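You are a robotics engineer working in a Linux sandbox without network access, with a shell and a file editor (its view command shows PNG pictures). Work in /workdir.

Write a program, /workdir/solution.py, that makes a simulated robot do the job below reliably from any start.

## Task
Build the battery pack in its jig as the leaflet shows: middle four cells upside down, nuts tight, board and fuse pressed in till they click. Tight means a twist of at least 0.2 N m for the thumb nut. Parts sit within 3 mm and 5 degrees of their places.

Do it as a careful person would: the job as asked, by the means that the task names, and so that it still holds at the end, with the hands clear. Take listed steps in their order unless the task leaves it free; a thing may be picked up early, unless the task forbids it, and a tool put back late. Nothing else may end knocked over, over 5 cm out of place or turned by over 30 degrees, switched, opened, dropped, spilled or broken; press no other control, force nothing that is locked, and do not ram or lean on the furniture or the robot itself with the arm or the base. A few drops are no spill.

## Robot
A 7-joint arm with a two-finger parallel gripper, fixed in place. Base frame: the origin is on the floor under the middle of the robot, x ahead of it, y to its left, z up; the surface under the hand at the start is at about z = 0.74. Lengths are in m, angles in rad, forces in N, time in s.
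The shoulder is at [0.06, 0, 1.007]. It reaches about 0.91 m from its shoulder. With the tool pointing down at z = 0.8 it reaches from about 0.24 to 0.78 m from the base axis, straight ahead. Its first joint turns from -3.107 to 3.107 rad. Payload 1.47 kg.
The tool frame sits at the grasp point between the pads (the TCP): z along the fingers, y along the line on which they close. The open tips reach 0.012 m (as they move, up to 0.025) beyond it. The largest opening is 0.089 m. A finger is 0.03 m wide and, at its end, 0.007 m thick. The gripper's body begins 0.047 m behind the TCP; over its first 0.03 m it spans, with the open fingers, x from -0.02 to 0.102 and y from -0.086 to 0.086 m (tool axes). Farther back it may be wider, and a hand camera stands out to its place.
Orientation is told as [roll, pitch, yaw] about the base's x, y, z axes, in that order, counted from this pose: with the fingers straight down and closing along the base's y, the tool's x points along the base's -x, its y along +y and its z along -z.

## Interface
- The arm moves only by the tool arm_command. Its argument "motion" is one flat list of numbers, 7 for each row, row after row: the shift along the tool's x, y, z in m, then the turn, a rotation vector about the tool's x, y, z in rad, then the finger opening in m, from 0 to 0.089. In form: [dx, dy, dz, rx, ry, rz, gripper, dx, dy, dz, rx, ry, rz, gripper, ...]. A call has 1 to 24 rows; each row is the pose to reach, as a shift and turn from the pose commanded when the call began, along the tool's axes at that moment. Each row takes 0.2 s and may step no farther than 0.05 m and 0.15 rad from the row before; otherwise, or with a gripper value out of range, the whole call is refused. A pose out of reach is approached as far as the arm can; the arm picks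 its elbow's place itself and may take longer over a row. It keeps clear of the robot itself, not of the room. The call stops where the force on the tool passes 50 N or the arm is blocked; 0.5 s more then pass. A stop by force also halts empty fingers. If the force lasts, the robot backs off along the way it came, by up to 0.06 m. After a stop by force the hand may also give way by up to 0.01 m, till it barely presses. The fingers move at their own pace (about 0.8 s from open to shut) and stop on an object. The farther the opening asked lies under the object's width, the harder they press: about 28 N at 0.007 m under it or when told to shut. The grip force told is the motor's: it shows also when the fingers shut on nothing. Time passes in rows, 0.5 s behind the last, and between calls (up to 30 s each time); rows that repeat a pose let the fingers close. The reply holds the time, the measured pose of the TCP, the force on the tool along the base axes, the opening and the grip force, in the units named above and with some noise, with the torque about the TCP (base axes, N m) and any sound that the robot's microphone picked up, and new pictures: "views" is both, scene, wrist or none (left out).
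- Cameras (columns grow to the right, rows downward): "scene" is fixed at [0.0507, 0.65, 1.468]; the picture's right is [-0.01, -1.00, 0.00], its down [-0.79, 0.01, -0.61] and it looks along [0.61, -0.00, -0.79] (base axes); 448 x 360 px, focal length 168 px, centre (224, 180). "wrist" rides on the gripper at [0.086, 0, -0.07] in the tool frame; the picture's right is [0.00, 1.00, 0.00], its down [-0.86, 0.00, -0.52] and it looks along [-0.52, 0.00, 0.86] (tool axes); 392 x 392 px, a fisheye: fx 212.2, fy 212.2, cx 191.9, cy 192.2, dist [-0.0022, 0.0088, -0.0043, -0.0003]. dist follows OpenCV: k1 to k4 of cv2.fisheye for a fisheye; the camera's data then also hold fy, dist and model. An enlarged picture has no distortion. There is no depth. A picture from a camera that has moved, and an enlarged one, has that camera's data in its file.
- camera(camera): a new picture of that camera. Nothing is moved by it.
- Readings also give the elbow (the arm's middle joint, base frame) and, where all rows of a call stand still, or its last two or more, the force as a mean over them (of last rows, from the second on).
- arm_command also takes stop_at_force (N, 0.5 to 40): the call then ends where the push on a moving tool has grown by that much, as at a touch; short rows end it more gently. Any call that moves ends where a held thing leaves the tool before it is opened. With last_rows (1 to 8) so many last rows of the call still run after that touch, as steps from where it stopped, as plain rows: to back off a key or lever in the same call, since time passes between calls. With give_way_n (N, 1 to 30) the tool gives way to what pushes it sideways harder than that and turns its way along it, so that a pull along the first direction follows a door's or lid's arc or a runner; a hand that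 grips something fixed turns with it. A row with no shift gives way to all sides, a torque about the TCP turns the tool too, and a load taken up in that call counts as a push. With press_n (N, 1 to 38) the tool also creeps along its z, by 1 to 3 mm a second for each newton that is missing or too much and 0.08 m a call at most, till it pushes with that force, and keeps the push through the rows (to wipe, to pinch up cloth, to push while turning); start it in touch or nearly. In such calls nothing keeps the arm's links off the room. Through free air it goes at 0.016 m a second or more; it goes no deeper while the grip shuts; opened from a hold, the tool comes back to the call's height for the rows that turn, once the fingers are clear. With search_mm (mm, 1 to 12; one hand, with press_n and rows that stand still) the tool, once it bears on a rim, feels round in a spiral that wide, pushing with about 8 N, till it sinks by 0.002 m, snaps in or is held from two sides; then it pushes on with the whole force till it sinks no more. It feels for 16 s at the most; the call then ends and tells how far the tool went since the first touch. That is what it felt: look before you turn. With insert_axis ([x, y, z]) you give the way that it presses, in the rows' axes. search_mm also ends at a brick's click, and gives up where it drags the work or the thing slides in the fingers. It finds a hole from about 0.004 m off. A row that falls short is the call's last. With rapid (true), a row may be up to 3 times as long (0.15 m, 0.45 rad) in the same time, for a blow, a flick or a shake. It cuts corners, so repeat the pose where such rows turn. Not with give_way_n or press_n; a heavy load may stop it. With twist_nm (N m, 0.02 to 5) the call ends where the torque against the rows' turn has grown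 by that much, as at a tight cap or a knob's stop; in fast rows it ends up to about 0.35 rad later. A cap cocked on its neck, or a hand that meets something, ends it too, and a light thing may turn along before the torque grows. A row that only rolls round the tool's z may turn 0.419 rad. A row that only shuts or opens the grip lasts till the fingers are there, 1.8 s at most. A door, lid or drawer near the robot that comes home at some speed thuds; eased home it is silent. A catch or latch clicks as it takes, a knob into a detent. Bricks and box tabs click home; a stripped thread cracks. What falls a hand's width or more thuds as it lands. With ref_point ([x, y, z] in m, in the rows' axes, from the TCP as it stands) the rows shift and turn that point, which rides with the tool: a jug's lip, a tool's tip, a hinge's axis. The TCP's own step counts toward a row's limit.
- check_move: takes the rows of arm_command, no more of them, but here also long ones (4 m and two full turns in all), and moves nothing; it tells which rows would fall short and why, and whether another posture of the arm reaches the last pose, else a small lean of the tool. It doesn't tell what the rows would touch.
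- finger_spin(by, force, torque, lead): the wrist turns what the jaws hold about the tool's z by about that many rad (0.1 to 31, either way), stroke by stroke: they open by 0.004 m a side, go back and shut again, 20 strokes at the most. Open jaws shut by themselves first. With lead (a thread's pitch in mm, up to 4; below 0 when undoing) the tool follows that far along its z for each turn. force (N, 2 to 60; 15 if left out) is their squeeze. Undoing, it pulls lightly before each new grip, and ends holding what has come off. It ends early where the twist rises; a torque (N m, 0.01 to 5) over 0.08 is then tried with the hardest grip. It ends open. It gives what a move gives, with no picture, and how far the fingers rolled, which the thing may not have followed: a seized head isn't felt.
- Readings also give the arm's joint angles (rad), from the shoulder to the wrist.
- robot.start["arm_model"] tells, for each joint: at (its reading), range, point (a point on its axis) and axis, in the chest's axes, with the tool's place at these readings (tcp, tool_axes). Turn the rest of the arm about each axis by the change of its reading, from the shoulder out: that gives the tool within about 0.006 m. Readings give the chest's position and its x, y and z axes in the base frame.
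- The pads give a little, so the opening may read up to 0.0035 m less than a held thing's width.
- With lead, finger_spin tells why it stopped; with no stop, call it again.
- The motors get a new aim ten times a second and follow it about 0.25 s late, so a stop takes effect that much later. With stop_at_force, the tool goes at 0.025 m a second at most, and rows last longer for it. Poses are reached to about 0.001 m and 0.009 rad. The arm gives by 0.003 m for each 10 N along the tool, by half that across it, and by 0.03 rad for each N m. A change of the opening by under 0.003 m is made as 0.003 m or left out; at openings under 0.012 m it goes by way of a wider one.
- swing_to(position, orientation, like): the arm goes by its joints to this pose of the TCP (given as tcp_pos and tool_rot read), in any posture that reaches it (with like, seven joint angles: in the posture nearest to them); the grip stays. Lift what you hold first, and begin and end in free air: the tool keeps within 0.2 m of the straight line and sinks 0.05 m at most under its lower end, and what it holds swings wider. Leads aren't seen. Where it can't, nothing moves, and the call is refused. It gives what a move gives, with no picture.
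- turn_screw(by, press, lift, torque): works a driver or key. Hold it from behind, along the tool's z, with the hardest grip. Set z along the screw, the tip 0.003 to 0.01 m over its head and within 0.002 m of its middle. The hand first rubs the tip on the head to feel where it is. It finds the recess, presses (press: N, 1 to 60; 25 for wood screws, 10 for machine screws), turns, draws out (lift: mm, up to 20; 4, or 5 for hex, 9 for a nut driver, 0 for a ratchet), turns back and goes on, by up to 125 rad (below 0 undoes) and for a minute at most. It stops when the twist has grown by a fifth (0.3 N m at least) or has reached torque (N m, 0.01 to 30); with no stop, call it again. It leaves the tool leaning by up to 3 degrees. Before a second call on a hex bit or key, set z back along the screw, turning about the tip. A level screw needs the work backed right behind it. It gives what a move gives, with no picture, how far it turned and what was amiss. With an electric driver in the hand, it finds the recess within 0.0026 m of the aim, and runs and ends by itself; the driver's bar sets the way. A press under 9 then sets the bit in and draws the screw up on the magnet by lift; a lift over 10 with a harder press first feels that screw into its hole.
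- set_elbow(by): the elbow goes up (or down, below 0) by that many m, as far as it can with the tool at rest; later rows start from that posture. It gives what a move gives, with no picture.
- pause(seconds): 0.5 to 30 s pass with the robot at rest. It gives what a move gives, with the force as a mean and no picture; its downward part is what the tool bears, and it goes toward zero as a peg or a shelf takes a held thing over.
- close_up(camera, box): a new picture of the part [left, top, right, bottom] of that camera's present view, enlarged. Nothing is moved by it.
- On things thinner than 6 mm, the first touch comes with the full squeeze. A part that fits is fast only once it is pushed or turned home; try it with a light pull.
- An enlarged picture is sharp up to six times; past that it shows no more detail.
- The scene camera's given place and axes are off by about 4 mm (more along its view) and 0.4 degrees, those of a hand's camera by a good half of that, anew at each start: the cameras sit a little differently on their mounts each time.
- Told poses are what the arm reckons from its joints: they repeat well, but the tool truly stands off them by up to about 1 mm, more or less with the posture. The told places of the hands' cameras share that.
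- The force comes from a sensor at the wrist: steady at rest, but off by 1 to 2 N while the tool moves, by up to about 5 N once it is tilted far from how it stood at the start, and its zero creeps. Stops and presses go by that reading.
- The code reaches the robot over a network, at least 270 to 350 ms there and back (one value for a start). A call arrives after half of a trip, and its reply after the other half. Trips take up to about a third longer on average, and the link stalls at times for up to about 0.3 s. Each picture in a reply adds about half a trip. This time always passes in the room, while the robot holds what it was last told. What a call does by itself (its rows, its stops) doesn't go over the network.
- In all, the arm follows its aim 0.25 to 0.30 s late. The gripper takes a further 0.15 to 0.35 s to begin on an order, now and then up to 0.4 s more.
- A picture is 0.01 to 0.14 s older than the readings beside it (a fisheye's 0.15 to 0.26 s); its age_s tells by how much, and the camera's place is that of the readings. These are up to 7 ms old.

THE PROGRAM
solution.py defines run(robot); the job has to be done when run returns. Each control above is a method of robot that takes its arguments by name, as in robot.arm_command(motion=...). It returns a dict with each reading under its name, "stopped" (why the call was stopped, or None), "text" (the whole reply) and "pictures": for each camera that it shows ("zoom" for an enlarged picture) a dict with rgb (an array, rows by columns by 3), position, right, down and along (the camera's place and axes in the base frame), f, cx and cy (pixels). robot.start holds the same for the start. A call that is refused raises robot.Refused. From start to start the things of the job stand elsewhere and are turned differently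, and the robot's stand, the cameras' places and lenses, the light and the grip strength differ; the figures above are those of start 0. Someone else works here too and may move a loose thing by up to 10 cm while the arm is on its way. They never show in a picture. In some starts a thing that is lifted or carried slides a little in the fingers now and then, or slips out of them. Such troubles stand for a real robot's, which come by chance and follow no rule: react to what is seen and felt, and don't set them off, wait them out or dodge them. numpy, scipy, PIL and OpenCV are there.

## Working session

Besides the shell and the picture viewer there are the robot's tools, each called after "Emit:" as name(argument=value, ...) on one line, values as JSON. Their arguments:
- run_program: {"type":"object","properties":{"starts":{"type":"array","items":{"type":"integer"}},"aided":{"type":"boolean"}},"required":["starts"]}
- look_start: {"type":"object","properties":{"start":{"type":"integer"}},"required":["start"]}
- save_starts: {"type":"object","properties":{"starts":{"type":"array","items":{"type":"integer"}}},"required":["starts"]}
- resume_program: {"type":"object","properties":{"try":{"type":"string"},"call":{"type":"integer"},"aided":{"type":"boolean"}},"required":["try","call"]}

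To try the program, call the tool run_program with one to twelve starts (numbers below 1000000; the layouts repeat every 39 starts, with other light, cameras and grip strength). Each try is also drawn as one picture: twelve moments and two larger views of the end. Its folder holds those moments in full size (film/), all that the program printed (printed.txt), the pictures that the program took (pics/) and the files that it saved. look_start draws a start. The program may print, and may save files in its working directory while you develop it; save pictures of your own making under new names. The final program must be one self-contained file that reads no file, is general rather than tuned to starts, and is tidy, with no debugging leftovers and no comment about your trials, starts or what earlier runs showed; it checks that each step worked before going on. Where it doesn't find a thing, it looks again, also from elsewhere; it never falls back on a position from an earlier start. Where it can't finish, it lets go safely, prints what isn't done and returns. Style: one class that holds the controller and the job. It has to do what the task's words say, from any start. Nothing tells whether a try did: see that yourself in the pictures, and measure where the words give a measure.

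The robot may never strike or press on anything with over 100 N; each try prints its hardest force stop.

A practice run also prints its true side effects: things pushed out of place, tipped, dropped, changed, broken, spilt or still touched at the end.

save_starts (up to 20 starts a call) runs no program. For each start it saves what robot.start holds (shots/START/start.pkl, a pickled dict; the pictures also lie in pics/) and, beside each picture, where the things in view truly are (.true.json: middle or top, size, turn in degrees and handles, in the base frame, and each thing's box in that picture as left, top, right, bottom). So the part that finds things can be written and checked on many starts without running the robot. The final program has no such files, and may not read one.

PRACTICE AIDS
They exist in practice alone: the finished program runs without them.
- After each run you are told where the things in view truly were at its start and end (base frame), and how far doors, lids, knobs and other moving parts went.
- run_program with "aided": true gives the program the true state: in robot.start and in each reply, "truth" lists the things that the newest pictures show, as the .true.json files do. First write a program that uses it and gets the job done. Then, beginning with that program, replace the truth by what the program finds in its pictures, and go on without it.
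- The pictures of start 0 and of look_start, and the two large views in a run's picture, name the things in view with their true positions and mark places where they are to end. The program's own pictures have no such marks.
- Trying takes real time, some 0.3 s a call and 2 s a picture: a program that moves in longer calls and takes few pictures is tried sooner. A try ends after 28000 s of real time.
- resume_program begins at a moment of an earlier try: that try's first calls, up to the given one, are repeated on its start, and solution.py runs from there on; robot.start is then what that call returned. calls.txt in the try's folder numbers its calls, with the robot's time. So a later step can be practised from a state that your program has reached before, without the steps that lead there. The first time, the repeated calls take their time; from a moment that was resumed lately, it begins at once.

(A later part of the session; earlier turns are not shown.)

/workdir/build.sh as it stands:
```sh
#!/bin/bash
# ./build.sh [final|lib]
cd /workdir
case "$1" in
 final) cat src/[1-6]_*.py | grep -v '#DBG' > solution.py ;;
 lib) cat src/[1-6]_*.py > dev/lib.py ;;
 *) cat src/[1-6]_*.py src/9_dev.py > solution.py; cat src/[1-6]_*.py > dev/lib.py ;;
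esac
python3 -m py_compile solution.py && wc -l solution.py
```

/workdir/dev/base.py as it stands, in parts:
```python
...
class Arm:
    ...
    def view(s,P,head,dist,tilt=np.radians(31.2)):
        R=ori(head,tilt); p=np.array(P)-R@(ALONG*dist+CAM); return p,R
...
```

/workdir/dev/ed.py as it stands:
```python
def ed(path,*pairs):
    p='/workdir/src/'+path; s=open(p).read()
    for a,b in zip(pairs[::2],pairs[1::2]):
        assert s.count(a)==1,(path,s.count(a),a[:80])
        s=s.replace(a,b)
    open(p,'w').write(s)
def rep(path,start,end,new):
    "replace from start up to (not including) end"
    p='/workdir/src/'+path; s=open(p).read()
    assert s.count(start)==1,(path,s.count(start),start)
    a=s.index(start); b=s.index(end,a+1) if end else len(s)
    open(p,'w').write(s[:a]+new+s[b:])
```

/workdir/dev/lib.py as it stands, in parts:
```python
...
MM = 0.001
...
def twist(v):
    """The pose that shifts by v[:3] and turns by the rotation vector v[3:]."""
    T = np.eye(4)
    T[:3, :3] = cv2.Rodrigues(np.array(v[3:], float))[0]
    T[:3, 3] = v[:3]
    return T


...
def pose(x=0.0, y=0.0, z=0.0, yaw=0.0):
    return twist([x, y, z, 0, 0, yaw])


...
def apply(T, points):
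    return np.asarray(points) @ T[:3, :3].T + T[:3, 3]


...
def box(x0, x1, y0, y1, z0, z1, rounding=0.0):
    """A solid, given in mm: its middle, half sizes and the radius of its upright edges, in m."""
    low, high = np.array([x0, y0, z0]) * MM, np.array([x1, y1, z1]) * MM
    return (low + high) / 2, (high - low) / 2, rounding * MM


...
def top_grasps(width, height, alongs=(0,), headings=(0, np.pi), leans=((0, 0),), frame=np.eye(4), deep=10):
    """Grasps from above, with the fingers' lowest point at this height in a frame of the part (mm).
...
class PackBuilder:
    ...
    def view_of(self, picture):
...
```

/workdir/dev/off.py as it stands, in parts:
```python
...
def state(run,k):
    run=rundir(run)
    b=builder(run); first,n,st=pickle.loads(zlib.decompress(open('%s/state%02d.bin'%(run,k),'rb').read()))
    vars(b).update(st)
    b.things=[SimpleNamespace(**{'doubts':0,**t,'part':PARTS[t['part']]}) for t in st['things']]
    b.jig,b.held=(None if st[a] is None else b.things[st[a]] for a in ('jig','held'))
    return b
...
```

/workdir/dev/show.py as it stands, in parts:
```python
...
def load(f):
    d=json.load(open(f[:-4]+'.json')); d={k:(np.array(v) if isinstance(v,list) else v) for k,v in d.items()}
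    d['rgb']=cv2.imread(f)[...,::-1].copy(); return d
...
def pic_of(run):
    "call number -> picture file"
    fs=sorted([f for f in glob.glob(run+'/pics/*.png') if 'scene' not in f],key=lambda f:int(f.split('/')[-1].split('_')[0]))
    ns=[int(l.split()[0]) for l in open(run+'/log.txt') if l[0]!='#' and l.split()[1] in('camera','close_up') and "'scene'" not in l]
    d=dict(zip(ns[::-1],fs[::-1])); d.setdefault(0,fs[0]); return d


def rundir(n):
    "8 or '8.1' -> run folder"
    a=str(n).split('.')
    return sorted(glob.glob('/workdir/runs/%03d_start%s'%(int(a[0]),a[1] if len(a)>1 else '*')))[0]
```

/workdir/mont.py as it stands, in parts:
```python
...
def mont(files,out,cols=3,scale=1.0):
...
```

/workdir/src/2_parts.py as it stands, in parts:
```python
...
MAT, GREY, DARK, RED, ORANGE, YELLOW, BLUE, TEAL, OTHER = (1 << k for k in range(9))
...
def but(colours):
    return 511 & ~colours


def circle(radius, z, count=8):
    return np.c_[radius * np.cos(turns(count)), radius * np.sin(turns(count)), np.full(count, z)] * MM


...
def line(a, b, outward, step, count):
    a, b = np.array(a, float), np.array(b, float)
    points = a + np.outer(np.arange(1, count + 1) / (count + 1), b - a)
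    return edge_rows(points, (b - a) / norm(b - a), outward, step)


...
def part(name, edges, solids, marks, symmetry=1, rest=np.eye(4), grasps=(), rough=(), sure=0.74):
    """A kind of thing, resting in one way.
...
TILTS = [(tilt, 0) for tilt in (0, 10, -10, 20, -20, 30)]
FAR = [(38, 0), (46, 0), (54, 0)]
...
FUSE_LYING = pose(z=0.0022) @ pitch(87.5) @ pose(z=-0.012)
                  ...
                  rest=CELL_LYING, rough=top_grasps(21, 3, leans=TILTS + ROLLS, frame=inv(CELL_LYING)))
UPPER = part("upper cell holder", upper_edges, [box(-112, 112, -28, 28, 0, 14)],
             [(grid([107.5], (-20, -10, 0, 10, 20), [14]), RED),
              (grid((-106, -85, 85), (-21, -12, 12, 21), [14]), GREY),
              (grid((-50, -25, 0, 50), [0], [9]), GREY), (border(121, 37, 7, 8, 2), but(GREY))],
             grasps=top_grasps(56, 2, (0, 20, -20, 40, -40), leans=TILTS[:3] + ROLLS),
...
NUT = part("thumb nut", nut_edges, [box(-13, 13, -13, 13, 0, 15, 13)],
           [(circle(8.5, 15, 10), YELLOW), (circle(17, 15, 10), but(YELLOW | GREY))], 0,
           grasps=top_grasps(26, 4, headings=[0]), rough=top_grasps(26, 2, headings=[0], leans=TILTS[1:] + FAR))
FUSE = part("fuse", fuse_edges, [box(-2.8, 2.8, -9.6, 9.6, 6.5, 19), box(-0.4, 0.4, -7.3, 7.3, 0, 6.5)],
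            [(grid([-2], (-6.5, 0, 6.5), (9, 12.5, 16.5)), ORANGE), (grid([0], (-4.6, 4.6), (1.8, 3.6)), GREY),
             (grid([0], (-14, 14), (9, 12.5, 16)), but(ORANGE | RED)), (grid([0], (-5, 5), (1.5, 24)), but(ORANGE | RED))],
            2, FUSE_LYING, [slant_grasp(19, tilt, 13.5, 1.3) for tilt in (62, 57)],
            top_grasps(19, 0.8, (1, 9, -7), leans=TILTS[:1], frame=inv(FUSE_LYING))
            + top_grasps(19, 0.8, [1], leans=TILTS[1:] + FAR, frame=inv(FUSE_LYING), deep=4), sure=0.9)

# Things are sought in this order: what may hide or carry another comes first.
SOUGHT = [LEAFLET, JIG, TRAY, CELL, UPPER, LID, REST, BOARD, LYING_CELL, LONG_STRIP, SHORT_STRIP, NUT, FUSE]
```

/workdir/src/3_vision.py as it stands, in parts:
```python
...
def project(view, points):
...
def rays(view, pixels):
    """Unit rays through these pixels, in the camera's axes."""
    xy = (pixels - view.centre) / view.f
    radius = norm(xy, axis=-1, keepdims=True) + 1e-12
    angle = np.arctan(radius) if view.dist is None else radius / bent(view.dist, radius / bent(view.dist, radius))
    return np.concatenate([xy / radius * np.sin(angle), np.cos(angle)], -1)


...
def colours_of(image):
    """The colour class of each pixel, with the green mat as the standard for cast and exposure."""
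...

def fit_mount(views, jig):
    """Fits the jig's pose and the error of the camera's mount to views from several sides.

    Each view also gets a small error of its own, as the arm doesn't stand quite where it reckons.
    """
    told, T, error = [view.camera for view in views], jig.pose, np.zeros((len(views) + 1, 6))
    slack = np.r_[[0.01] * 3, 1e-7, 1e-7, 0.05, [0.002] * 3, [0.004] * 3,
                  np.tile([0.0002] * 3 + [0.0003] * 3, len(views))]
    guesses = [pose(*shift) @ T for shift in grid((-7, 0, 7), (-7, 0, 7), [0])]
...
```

```bash
cd /workdir; cat dev/far.py; cat runs/014_start3/printed.txt | cut -c1-250
```

```text
import sys; sys.path.insert(0,'/workdir/dev')
from off import *
ims=[]
for st in range(20):
    start=pickle.load(open('/workdir/shots/%d/start.pkl'%st,'rb'))
    pic=start['pictures']['scene']; view=make_view(pic,camera_pose(pic))
    s=0.0016
    xs=np.arange(1.0,0.35,-s); ys=np.arange(0.45,-0.2,-s)
    if st in (11,19): ys=ys-0.4; xs=xs-0.1
    x,y=np.meshgrid(xs,ys,indexing='ij')
    px=project(view,np.stack([x,y,np.full_like(x,0.745)],-1)).astype(np.float32)
    im=cv2.remap(pic['rgb'],px,None,cv2.INTER_CUBIC)
    for r in (0.71,0.8,0.86): cv2.circle(im,(int(ys[0]/s),int((xs[0]-0.06)/s)),int(r/s),(255,0,255),1)
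    ims.append(im)
mont(ims,'/workdir/pics/a.png',5,0.95,[str(s) for s in range(20)])
mount [ 0.87  0.31  1.65  0.6  -1.57  1.29] own [0.15 0.15 0.11 0.09 0.09 0.11]
  [16] jig jig share 0.88 change [-0.3 -1.8  0.9] [ 0. -0. -0.] at [0.4666 0.3817 0.7914]
ready 26 43.8 [('upper ', np.float64(1.0), [0.577, 0.045, 0.74]), ('circui', np.float64(1.0), [0.739, 0.213, 0.74]), ('fuse', np.float64(1.0), [0.863, 0.14, 0.742])] 12
far fuse 0.8125910780937939 ways False
  [36] arm_command [0.8203, 0.1206, 0.7688] F [0.7, 0.4, 1.1] gap 0.0 {'stopped': 'stopped in row 10: the force on the tool passed its limit at 50 N (the read', 'stops so far': '1, the hardest at 50 N'}
  [37] arm_command [0.8197, 0.1196, 0.7983] F [0.0, 0.1, -0.2] gap 0.0 {'stops so far': '1, the hardest at 50 N'}
  [38] arm_command [0.8144, 0.1214, 0.863] F [0.1, 0.4, 0.1] gap 0.0496 {'stops so far': '1, the hardest at 50 N'}
dragged [-0.053  0.017 -0.   ] 138.87351735420933
  [40] arm_command [0.8138, 0.1208, 0.8997] F [0.1, 0.1, -0.3] gap 0.0496 {'stops so far': '1, the hardest at 50 N'}
  [41] swing_to [0.8211, 0.1613, 0.9017] F [0.1, 0.6, 0.1] gap 0.0496 {'stops so far': '1, the hardest at 50 N'}
  [42] arm_command [0.8206, 0.1615, 0.8295] F [0.3, 0.3, -0.4] gap 0.0496 {'stops so far': '1, the hardest at 50 N'}
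  [45] arm_command [0.8216, 0.162, 0.7995] F [0.0, 0.1, 0.3] gap 0.0314 {'stops so far': '1, the hardest at 50 N'}
  [46] arm_command [0.8211, 0.1618, 0.7697] F [0.1, 0.1, 0.3] gap 0.0314 {'stops so far': '1, the hardest at 50 N'}
  [47] arm_command [0.8211, 0.1617, 0.7695] F [0.1, 0.0, 0.2] gap 0.0192 {'stops so far': '1, the hardest at 50 N'}
  [48] arm_command [0.8215, 0.1612, 0.7949] F [0.2, 0.1, -0.1] gap 0.0192 {'stops so far': '1, the hardest at 50 N'}
  [49] arm_command [0.8211, 0.1613, 0.9048] F [0.1, 0.5, 0.0] gap 0.0192 {'stops so far': '1, the hardest at 50 N'}
  [50] swing_to [0.4029, 0.2584, 0.9059] F [0.2, 0.3, 0.0] gap 0.0192 {'stops so far': '1, the hardest at 50 N'}
  [51] arm_command [0.4028, 0.258, 0.8291] F [0.0, 0.0, 0.1] gap 0.0192 {'stops so far': '1, the hardest at 50 N'}
  [54] arm_command [0.4028, 0.2587, 0.7995] F [0.2, -0.1, -0.2] gap 0.0192 {'stops so far': '1, the hardest at 50 N'}
  [55] arm_command [0.4024, 0.2585, 0.769] F [0.2, -0.2, 0.0] gap 0.0192 {'stopped': 'stopped in row 17: the force on the tool changed by as much as was asked; t', 'stops so far': '1, the hardest at 50 N'}
  [56] arm_command [0.4025, 0.2585, 0.769] F [0.2, -0.1, 0.2] gap 0.0292 {'stops so far': '1, the hardest at 50 N'}
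  [57] arm_command [0.4026, 0.2584, 0.7889] F [0.1, -0.1, -0.1] gap 0.0292 {'stops so far': '1, the hardest at 50 N'}
  [58] arm_command [0.3944, 0.2634, 0.8632] F [-0.1, 0.1, -0.2] gap 0.0503 {'stops so far': '1, the hardest at 50 N'}
end 60 100.9
```

```bash
cd /workdir/dev; python3 far.py; sed -n 33,40p ../runs/014_start3/log.txt | cut -c1-600; grep -n '^3[4-6] ' ../runs/014_start3/log.txt | cut -c1-700
```

```text
10 close_up {'camera': 'wrist', 'box': [94, 82, 276, 264]} -> {'1.82 times; it has an f, cx and cy of its own': ''}
11 swing_to {'position': [0.442, 0.36, 0.924], 'orientation': [0.0, 0.524, -2.386], 'like': [0.756, -0.015, -0.0, 2.419, 0.0, 0.215, -0.001]} -> {'t': 20.5, 'tcp_pos': [0.4422, 0.3603, 0.9243], 'tool_rot': [-0.002, 0.527, -2.389], 'contact_force': [0.2, 0.0, 0.1], 'finger_gap': 0.0888, 'gripper_force': 0.1, 'joint angles': [0.649, -0.016, 0.108, 2.419, 0.009, 0.211, -0.003]}
12 close_up {'camera': 'wrist', 'box': [93, 93, 289, 290]} -> {'1.69 times; it has an f, cx and cy of its own': ''}
13 swing_to {'position': [0.436, 0.414, 0.921], 'orientation': [0.0, -0.0, -0.786], 'like': [0.834, 0.337, 0.0, 1.739, 0.0, 1.065, -1.522]} -> {'t': 23.7, 'tcp_pos': [0.436, 0.4143, 0.9212], 'tool_rot': [0.003, 0.0, -0.787], 'contact_force': [0.2, -0.2, 0.3], 'finger_gap': 0.0888, 'gripper_force': 0.0, 'joint angles': [0.796, 0.335, 0.042, 1.744, -0.016, 1.059, -1.511]}
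14 close_up {'camera': 'wrist', 'box': [100, 83, 280, 263]} -> {'1.85 times; it has an f, cx and cy of its own': ''}
15 swing_to {'position': [0.426, 0.37, 0.921], 'orientation': [-0.0, -0.0, 0.314], 'like': [0.792, 0.209, 0.0, 1.917, 0.0, 1.016, -2.664]} -> {'t': 26.6, 'tcp_pos': [0.4257, 0.3695, 0.9219], 'tool_rot': [0.005, 0.0, 0.313], 'contact_force': [0.0, 0.1, 0.3], 'finger_gap': 0.0888, 'gripper_force': 0.0, 'joint angles': [0.703, 0.206, 0.093, 1.92, -0.017, 1.014, -2.651]}
16 close_up {'camera': 'wrist', 'box': [96, 84, 293, 281]} -> {'1.67 times; it has an f, cx and cy of its own': ''}
17 swing_to {'position': [0.579, 0.029, 1.02], 'orientation': [0.0, 0.349, -3.086], 'like': [0.056, -0.104, -0.0, 2.121, 0.0, 0.776, -0.0]} -> {'t': 31.4, 'tcp_pos': [0.5793, 0.0287, 1.0198], 'tool_rot': [-0.002, 0.349, -3.086], 'contact_force': [0.0, -0.1, 0.0], 'finger_gap': 0.0888, 'gripper_force': 0.1, 'joint angles': [0.11, -0.103, -0.054, 2.121, -0.005, 0.775, 0.003]}
77:34 arm_command {'rows': 4, 'last': [-0.0486, 0.0, 0.1042, -0.0, 0.0, 0.0, 0.0]} -> {'t': 58.6, 'tcp_pos': [0.8599, 0.1265, 0.7884], 'tool_rot': [0.0, 0.434, -2.984], 'contact_force': [0.1, 0.2, -0.2], 'finger_gap': 0.0, 'gripper_force': 21.4, 'joint angles': [0.162, 1.232, -0.014, 0.775, 0.017, 0.702, -0.005]}
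78:35 arm_command {'stop_at_force': 3, 'rows': 10, 'last': [-0.0076, 0.0, 0.0163, -0.0, 0.0, 0.0, 0.0]} -> {'stopped': "stopped in row 10: the force on the tool changed by as much as was asked; the commanded pose now lies on the row's line, as far along as the tool got", 't': 61.8, 'tcp_pos': [0.8599, 0.1264, 0.7736], 'tool_rot': [0.0, 0.434, -2.984], 'contact_force': [-0.1, 0.1, 0.9], 'finger_gap': 0.0, 'gripper_force': 21.2, 'joint angles': [0.162, 1.264, -0.014, 0.761, 0.016, 0.684, -0.005], 'stopped in row 10': "the force on the tool changed by as much as was asked; the commanded pose now lies on the row's line, as far along as the tool got"}
79:36 arm_command {'press_n': 4, 'insert_axis': [-0.4205033207703106, -6.938893903907228e-18, 0.9072909991954848], 'rows': 10, 'last': [-0.0363, -0.0, -0.0168, 0.0, -0.0, -0.0, 0.0]} -> {'stopped': 'stopped in row 10: the force on the tool passed its limit at 50 N (the readings are from after the stop); the commanded pose is now the measured one', 't': 65.0, 'tcp_pos': [0.8203, 0.1206, 0.7688], 'tool_rot': [0.0, 0.431, -2.987], 'contact_force': [0.7, 0.4, 1.1], 'finger_gap': 0.0, 'gripper_force': 22.1, 'joint angles': [0.166, 1.042, -0.012, 1.189, 0.017, 0.48, -0.009], 'stops so far': '1, the hardest at 50 N', 'stopped in row 10': 'the force on the tool passed its limit at 50 N (the readings
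```

View /workdir/pics/a.png

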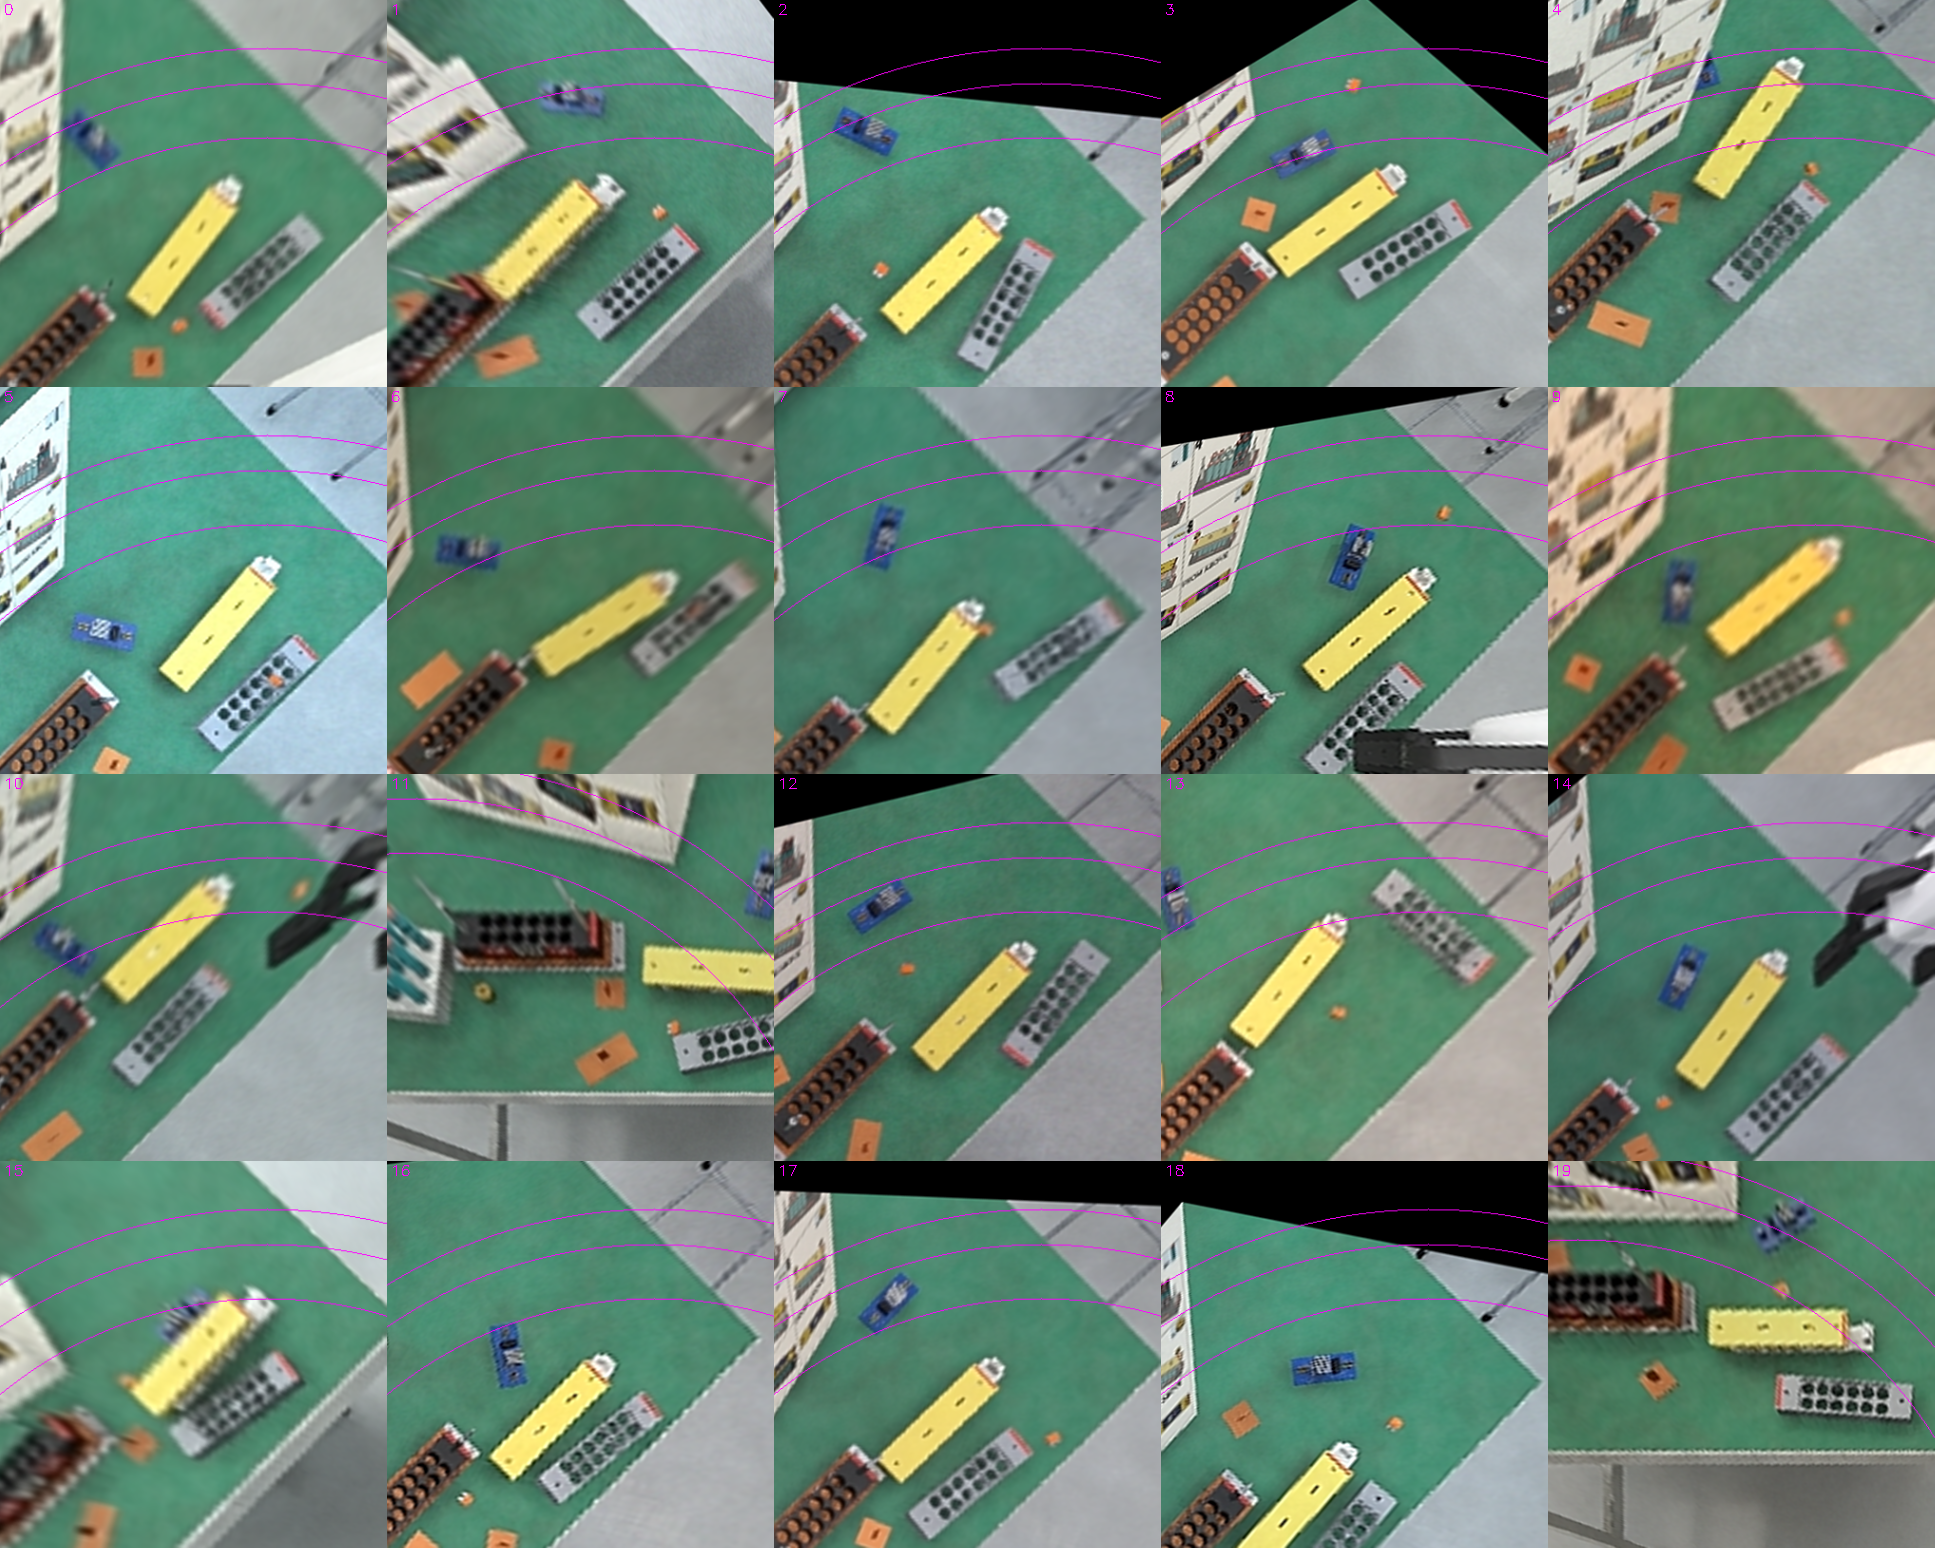

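```bash
cd /workdir; cat > dev/e.py <<'E'
from ed import *
ed('2_parts.py',
'''UPPER = part("upper cell holder", upper_edges, [box(-112, 112, -28, 28, 0, 14)],
''','''UPPER = part("upper cell holder", upper_edges,
             [box(-112, 112, -28, 28, 0, 9.2), *[box(-112, 112, y, y + 3, 0, 14) for y in (-28, 25)],
              *[box(*ends, -28, 28, 0, 14) for ends in ((-112, -75), (23.8, 26.2), (75, 112))]],
''',
'''            + top_grasps(19, 0.8, [1], leans=TILTS[1:] + FAR, frame=inv(FUSE_LYING), deep=4), sure=0.9)
''','''            + top_grasps(19, 0.8, [1], leans=TILTS[1:] + FAR, frame=inv(FUSE_LYING), deep=4), sure=0.9)
FUSE_BODY = np.array([2.4, 9.3, 6.2]) * MM
TUMBLED = part("tumbled fuse", lambda eye: [np.zeros((0, 12))], [box(-8, 8, -8, 8, -6, 6, 8)],
               [(circle(2.5, 0, 6), ORANGE), (circle(18, 0, 16), but(ORANGE | RED))], 0, pose(z=0.009), sure=0.95)
''','SHORT_STRIP, NUT, FUSE]','SHORT_STRIP, NUT, FUSE, TUMBLED]')
ed('3_vision.py','''def fit_mount(views, jig):''','''def patch_planes(view, colour, near):
    """Outward normals of planes of sight that touch the patch of this colour next to a point."""
    mask = cv2.morphologyEx((colours_of(view.image) == colour).astype(np.uint8), cv2.MORPH_OPEN, np.ones((5, 5)))
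    _, labels, stats, middles = cv2.connectedComponentsWithStats(mask)
    merit = stats[1:, cv2.CC_STAT_AREA] / (norm(middles[1:] - project(view, near), axis=1) + 40) ** 2
    if not len(merit):
        return np.zeros((0, 3))
    pixels, outs = np.argwhere(labels == merit.argmax() + 1)[:, ::-1], circle(1 / MM, 0, 24)[:, :2]
    rim, along = pixels[(pixels @ outs.T).argmax(0)], outs[:, ::-1] * [1, -1]
    normals = np.cross(rays(view, rim - along), rays(view, rim + along))
    return normals / norm(normals, axis=1, keepdims=True) @ view.camera[:3, :3].T


def fit_block(views, half, colour, near):
    """The pose of a block, with these half sizes, that fills its patches in the views, and its miss (m)."""
    normals = [patch_planes(view, colour, near) for view in views]
    if min(map(len, normals)) == 0:
        return pose(*near), np.inf
    offsets = np.concatenate([n @ view.camera[:3, 3] for n, view in zip(normals, views)])
    normals, attitudes = np.vstack(normals), Rotation.random(20000, random_state=0).as_matrix()
    offsets = offsets - np.abs(normals @ attitudes) @ half
    middles = offsets @ np.linalg.pinv(normals).T
    miss = np.abs(middles @ normals.T - offsets).mean(1)
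    T = pose(*middles[miss.argmin()])
    T[:3, :3] = attitudes[miss.argmin()]
    return T, miss.min()


def fit_mount(views, jig):''')
E
cd dev; python3 e.py; cd ..; ./build.sh lib; cat > dev/t14.py <<'E'
from off import *
ims=[]
for run in ('14.5','14.6'):
    b=state(run,1); P=pic_of(rundir(run))
    ns=[int(l.split()[1]) for l in open(rundir(run)+'/printed.txt') if l.startswith('pic ')]
    if run=='14.5': b.mount_error=twist(np.array([1.92,1.75,1.54,-0.51,2.04,-0.66])/1000)
    views=[b.view_of(load(P[n])) for n in ns]
    near={'14.5':[0.4888,0.0134,0.7557]}.get(run) or [t for t in b.things if t.part is FUSE][0].pose[:3,3]
    t=time.time(); T,m=fit_block(views,FUSE_BODY,ORANGE,np.array(near)); print(T,m,time.time()-t)
    for v in views:
        im=(v.image*255).astype(np.uint8); c=colours_of(v.image)
        cs=cv2.findContours((c==ORANGE).astype(np.uint8),cv2.RETR_LIST,cv2.CHAIN_APPROX_NONE)[0]; cv2.drawContours(im,cs,-1,(255,0,255),1)
        C=np.array(list(product((-1,1),repeat=3))); px=project(v,apply(T,C*FUSE_BODY)).astype(int)
        for i in range(8):
            for j in range(i):
                if np.abs(C[i]-C[j]).sum()==2: cv2.line(im,tuple(px[i].tolist()),tuple(px[j].tolist()),(0,0,255),1)
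        ims.append(im)
mont(ims,'/workdir/pics/a.png',3,1.0)
E
cd dev; python3 t14.py
```

```text
1790 solution.py
[[ 0.319 -0.039 -0.947  0.501]
 [-0.92   0.227 -0.319  0.006]
 [ 0.227  0.973  0.036  0.75 ]
 [ 0.     0.     0.     1.   ]] 0.0015700605767819554 0.10122513771057129
[[ 0.403 -0.712  0.575  0.617]
 [ 0.903  0.41  -0.125 -0.048]
 [-0.147  0.57   0.808  0.752]
 [ 0.     0.     0.     1.   ]] 0.0004181189675652071 0.04736471176147461
```

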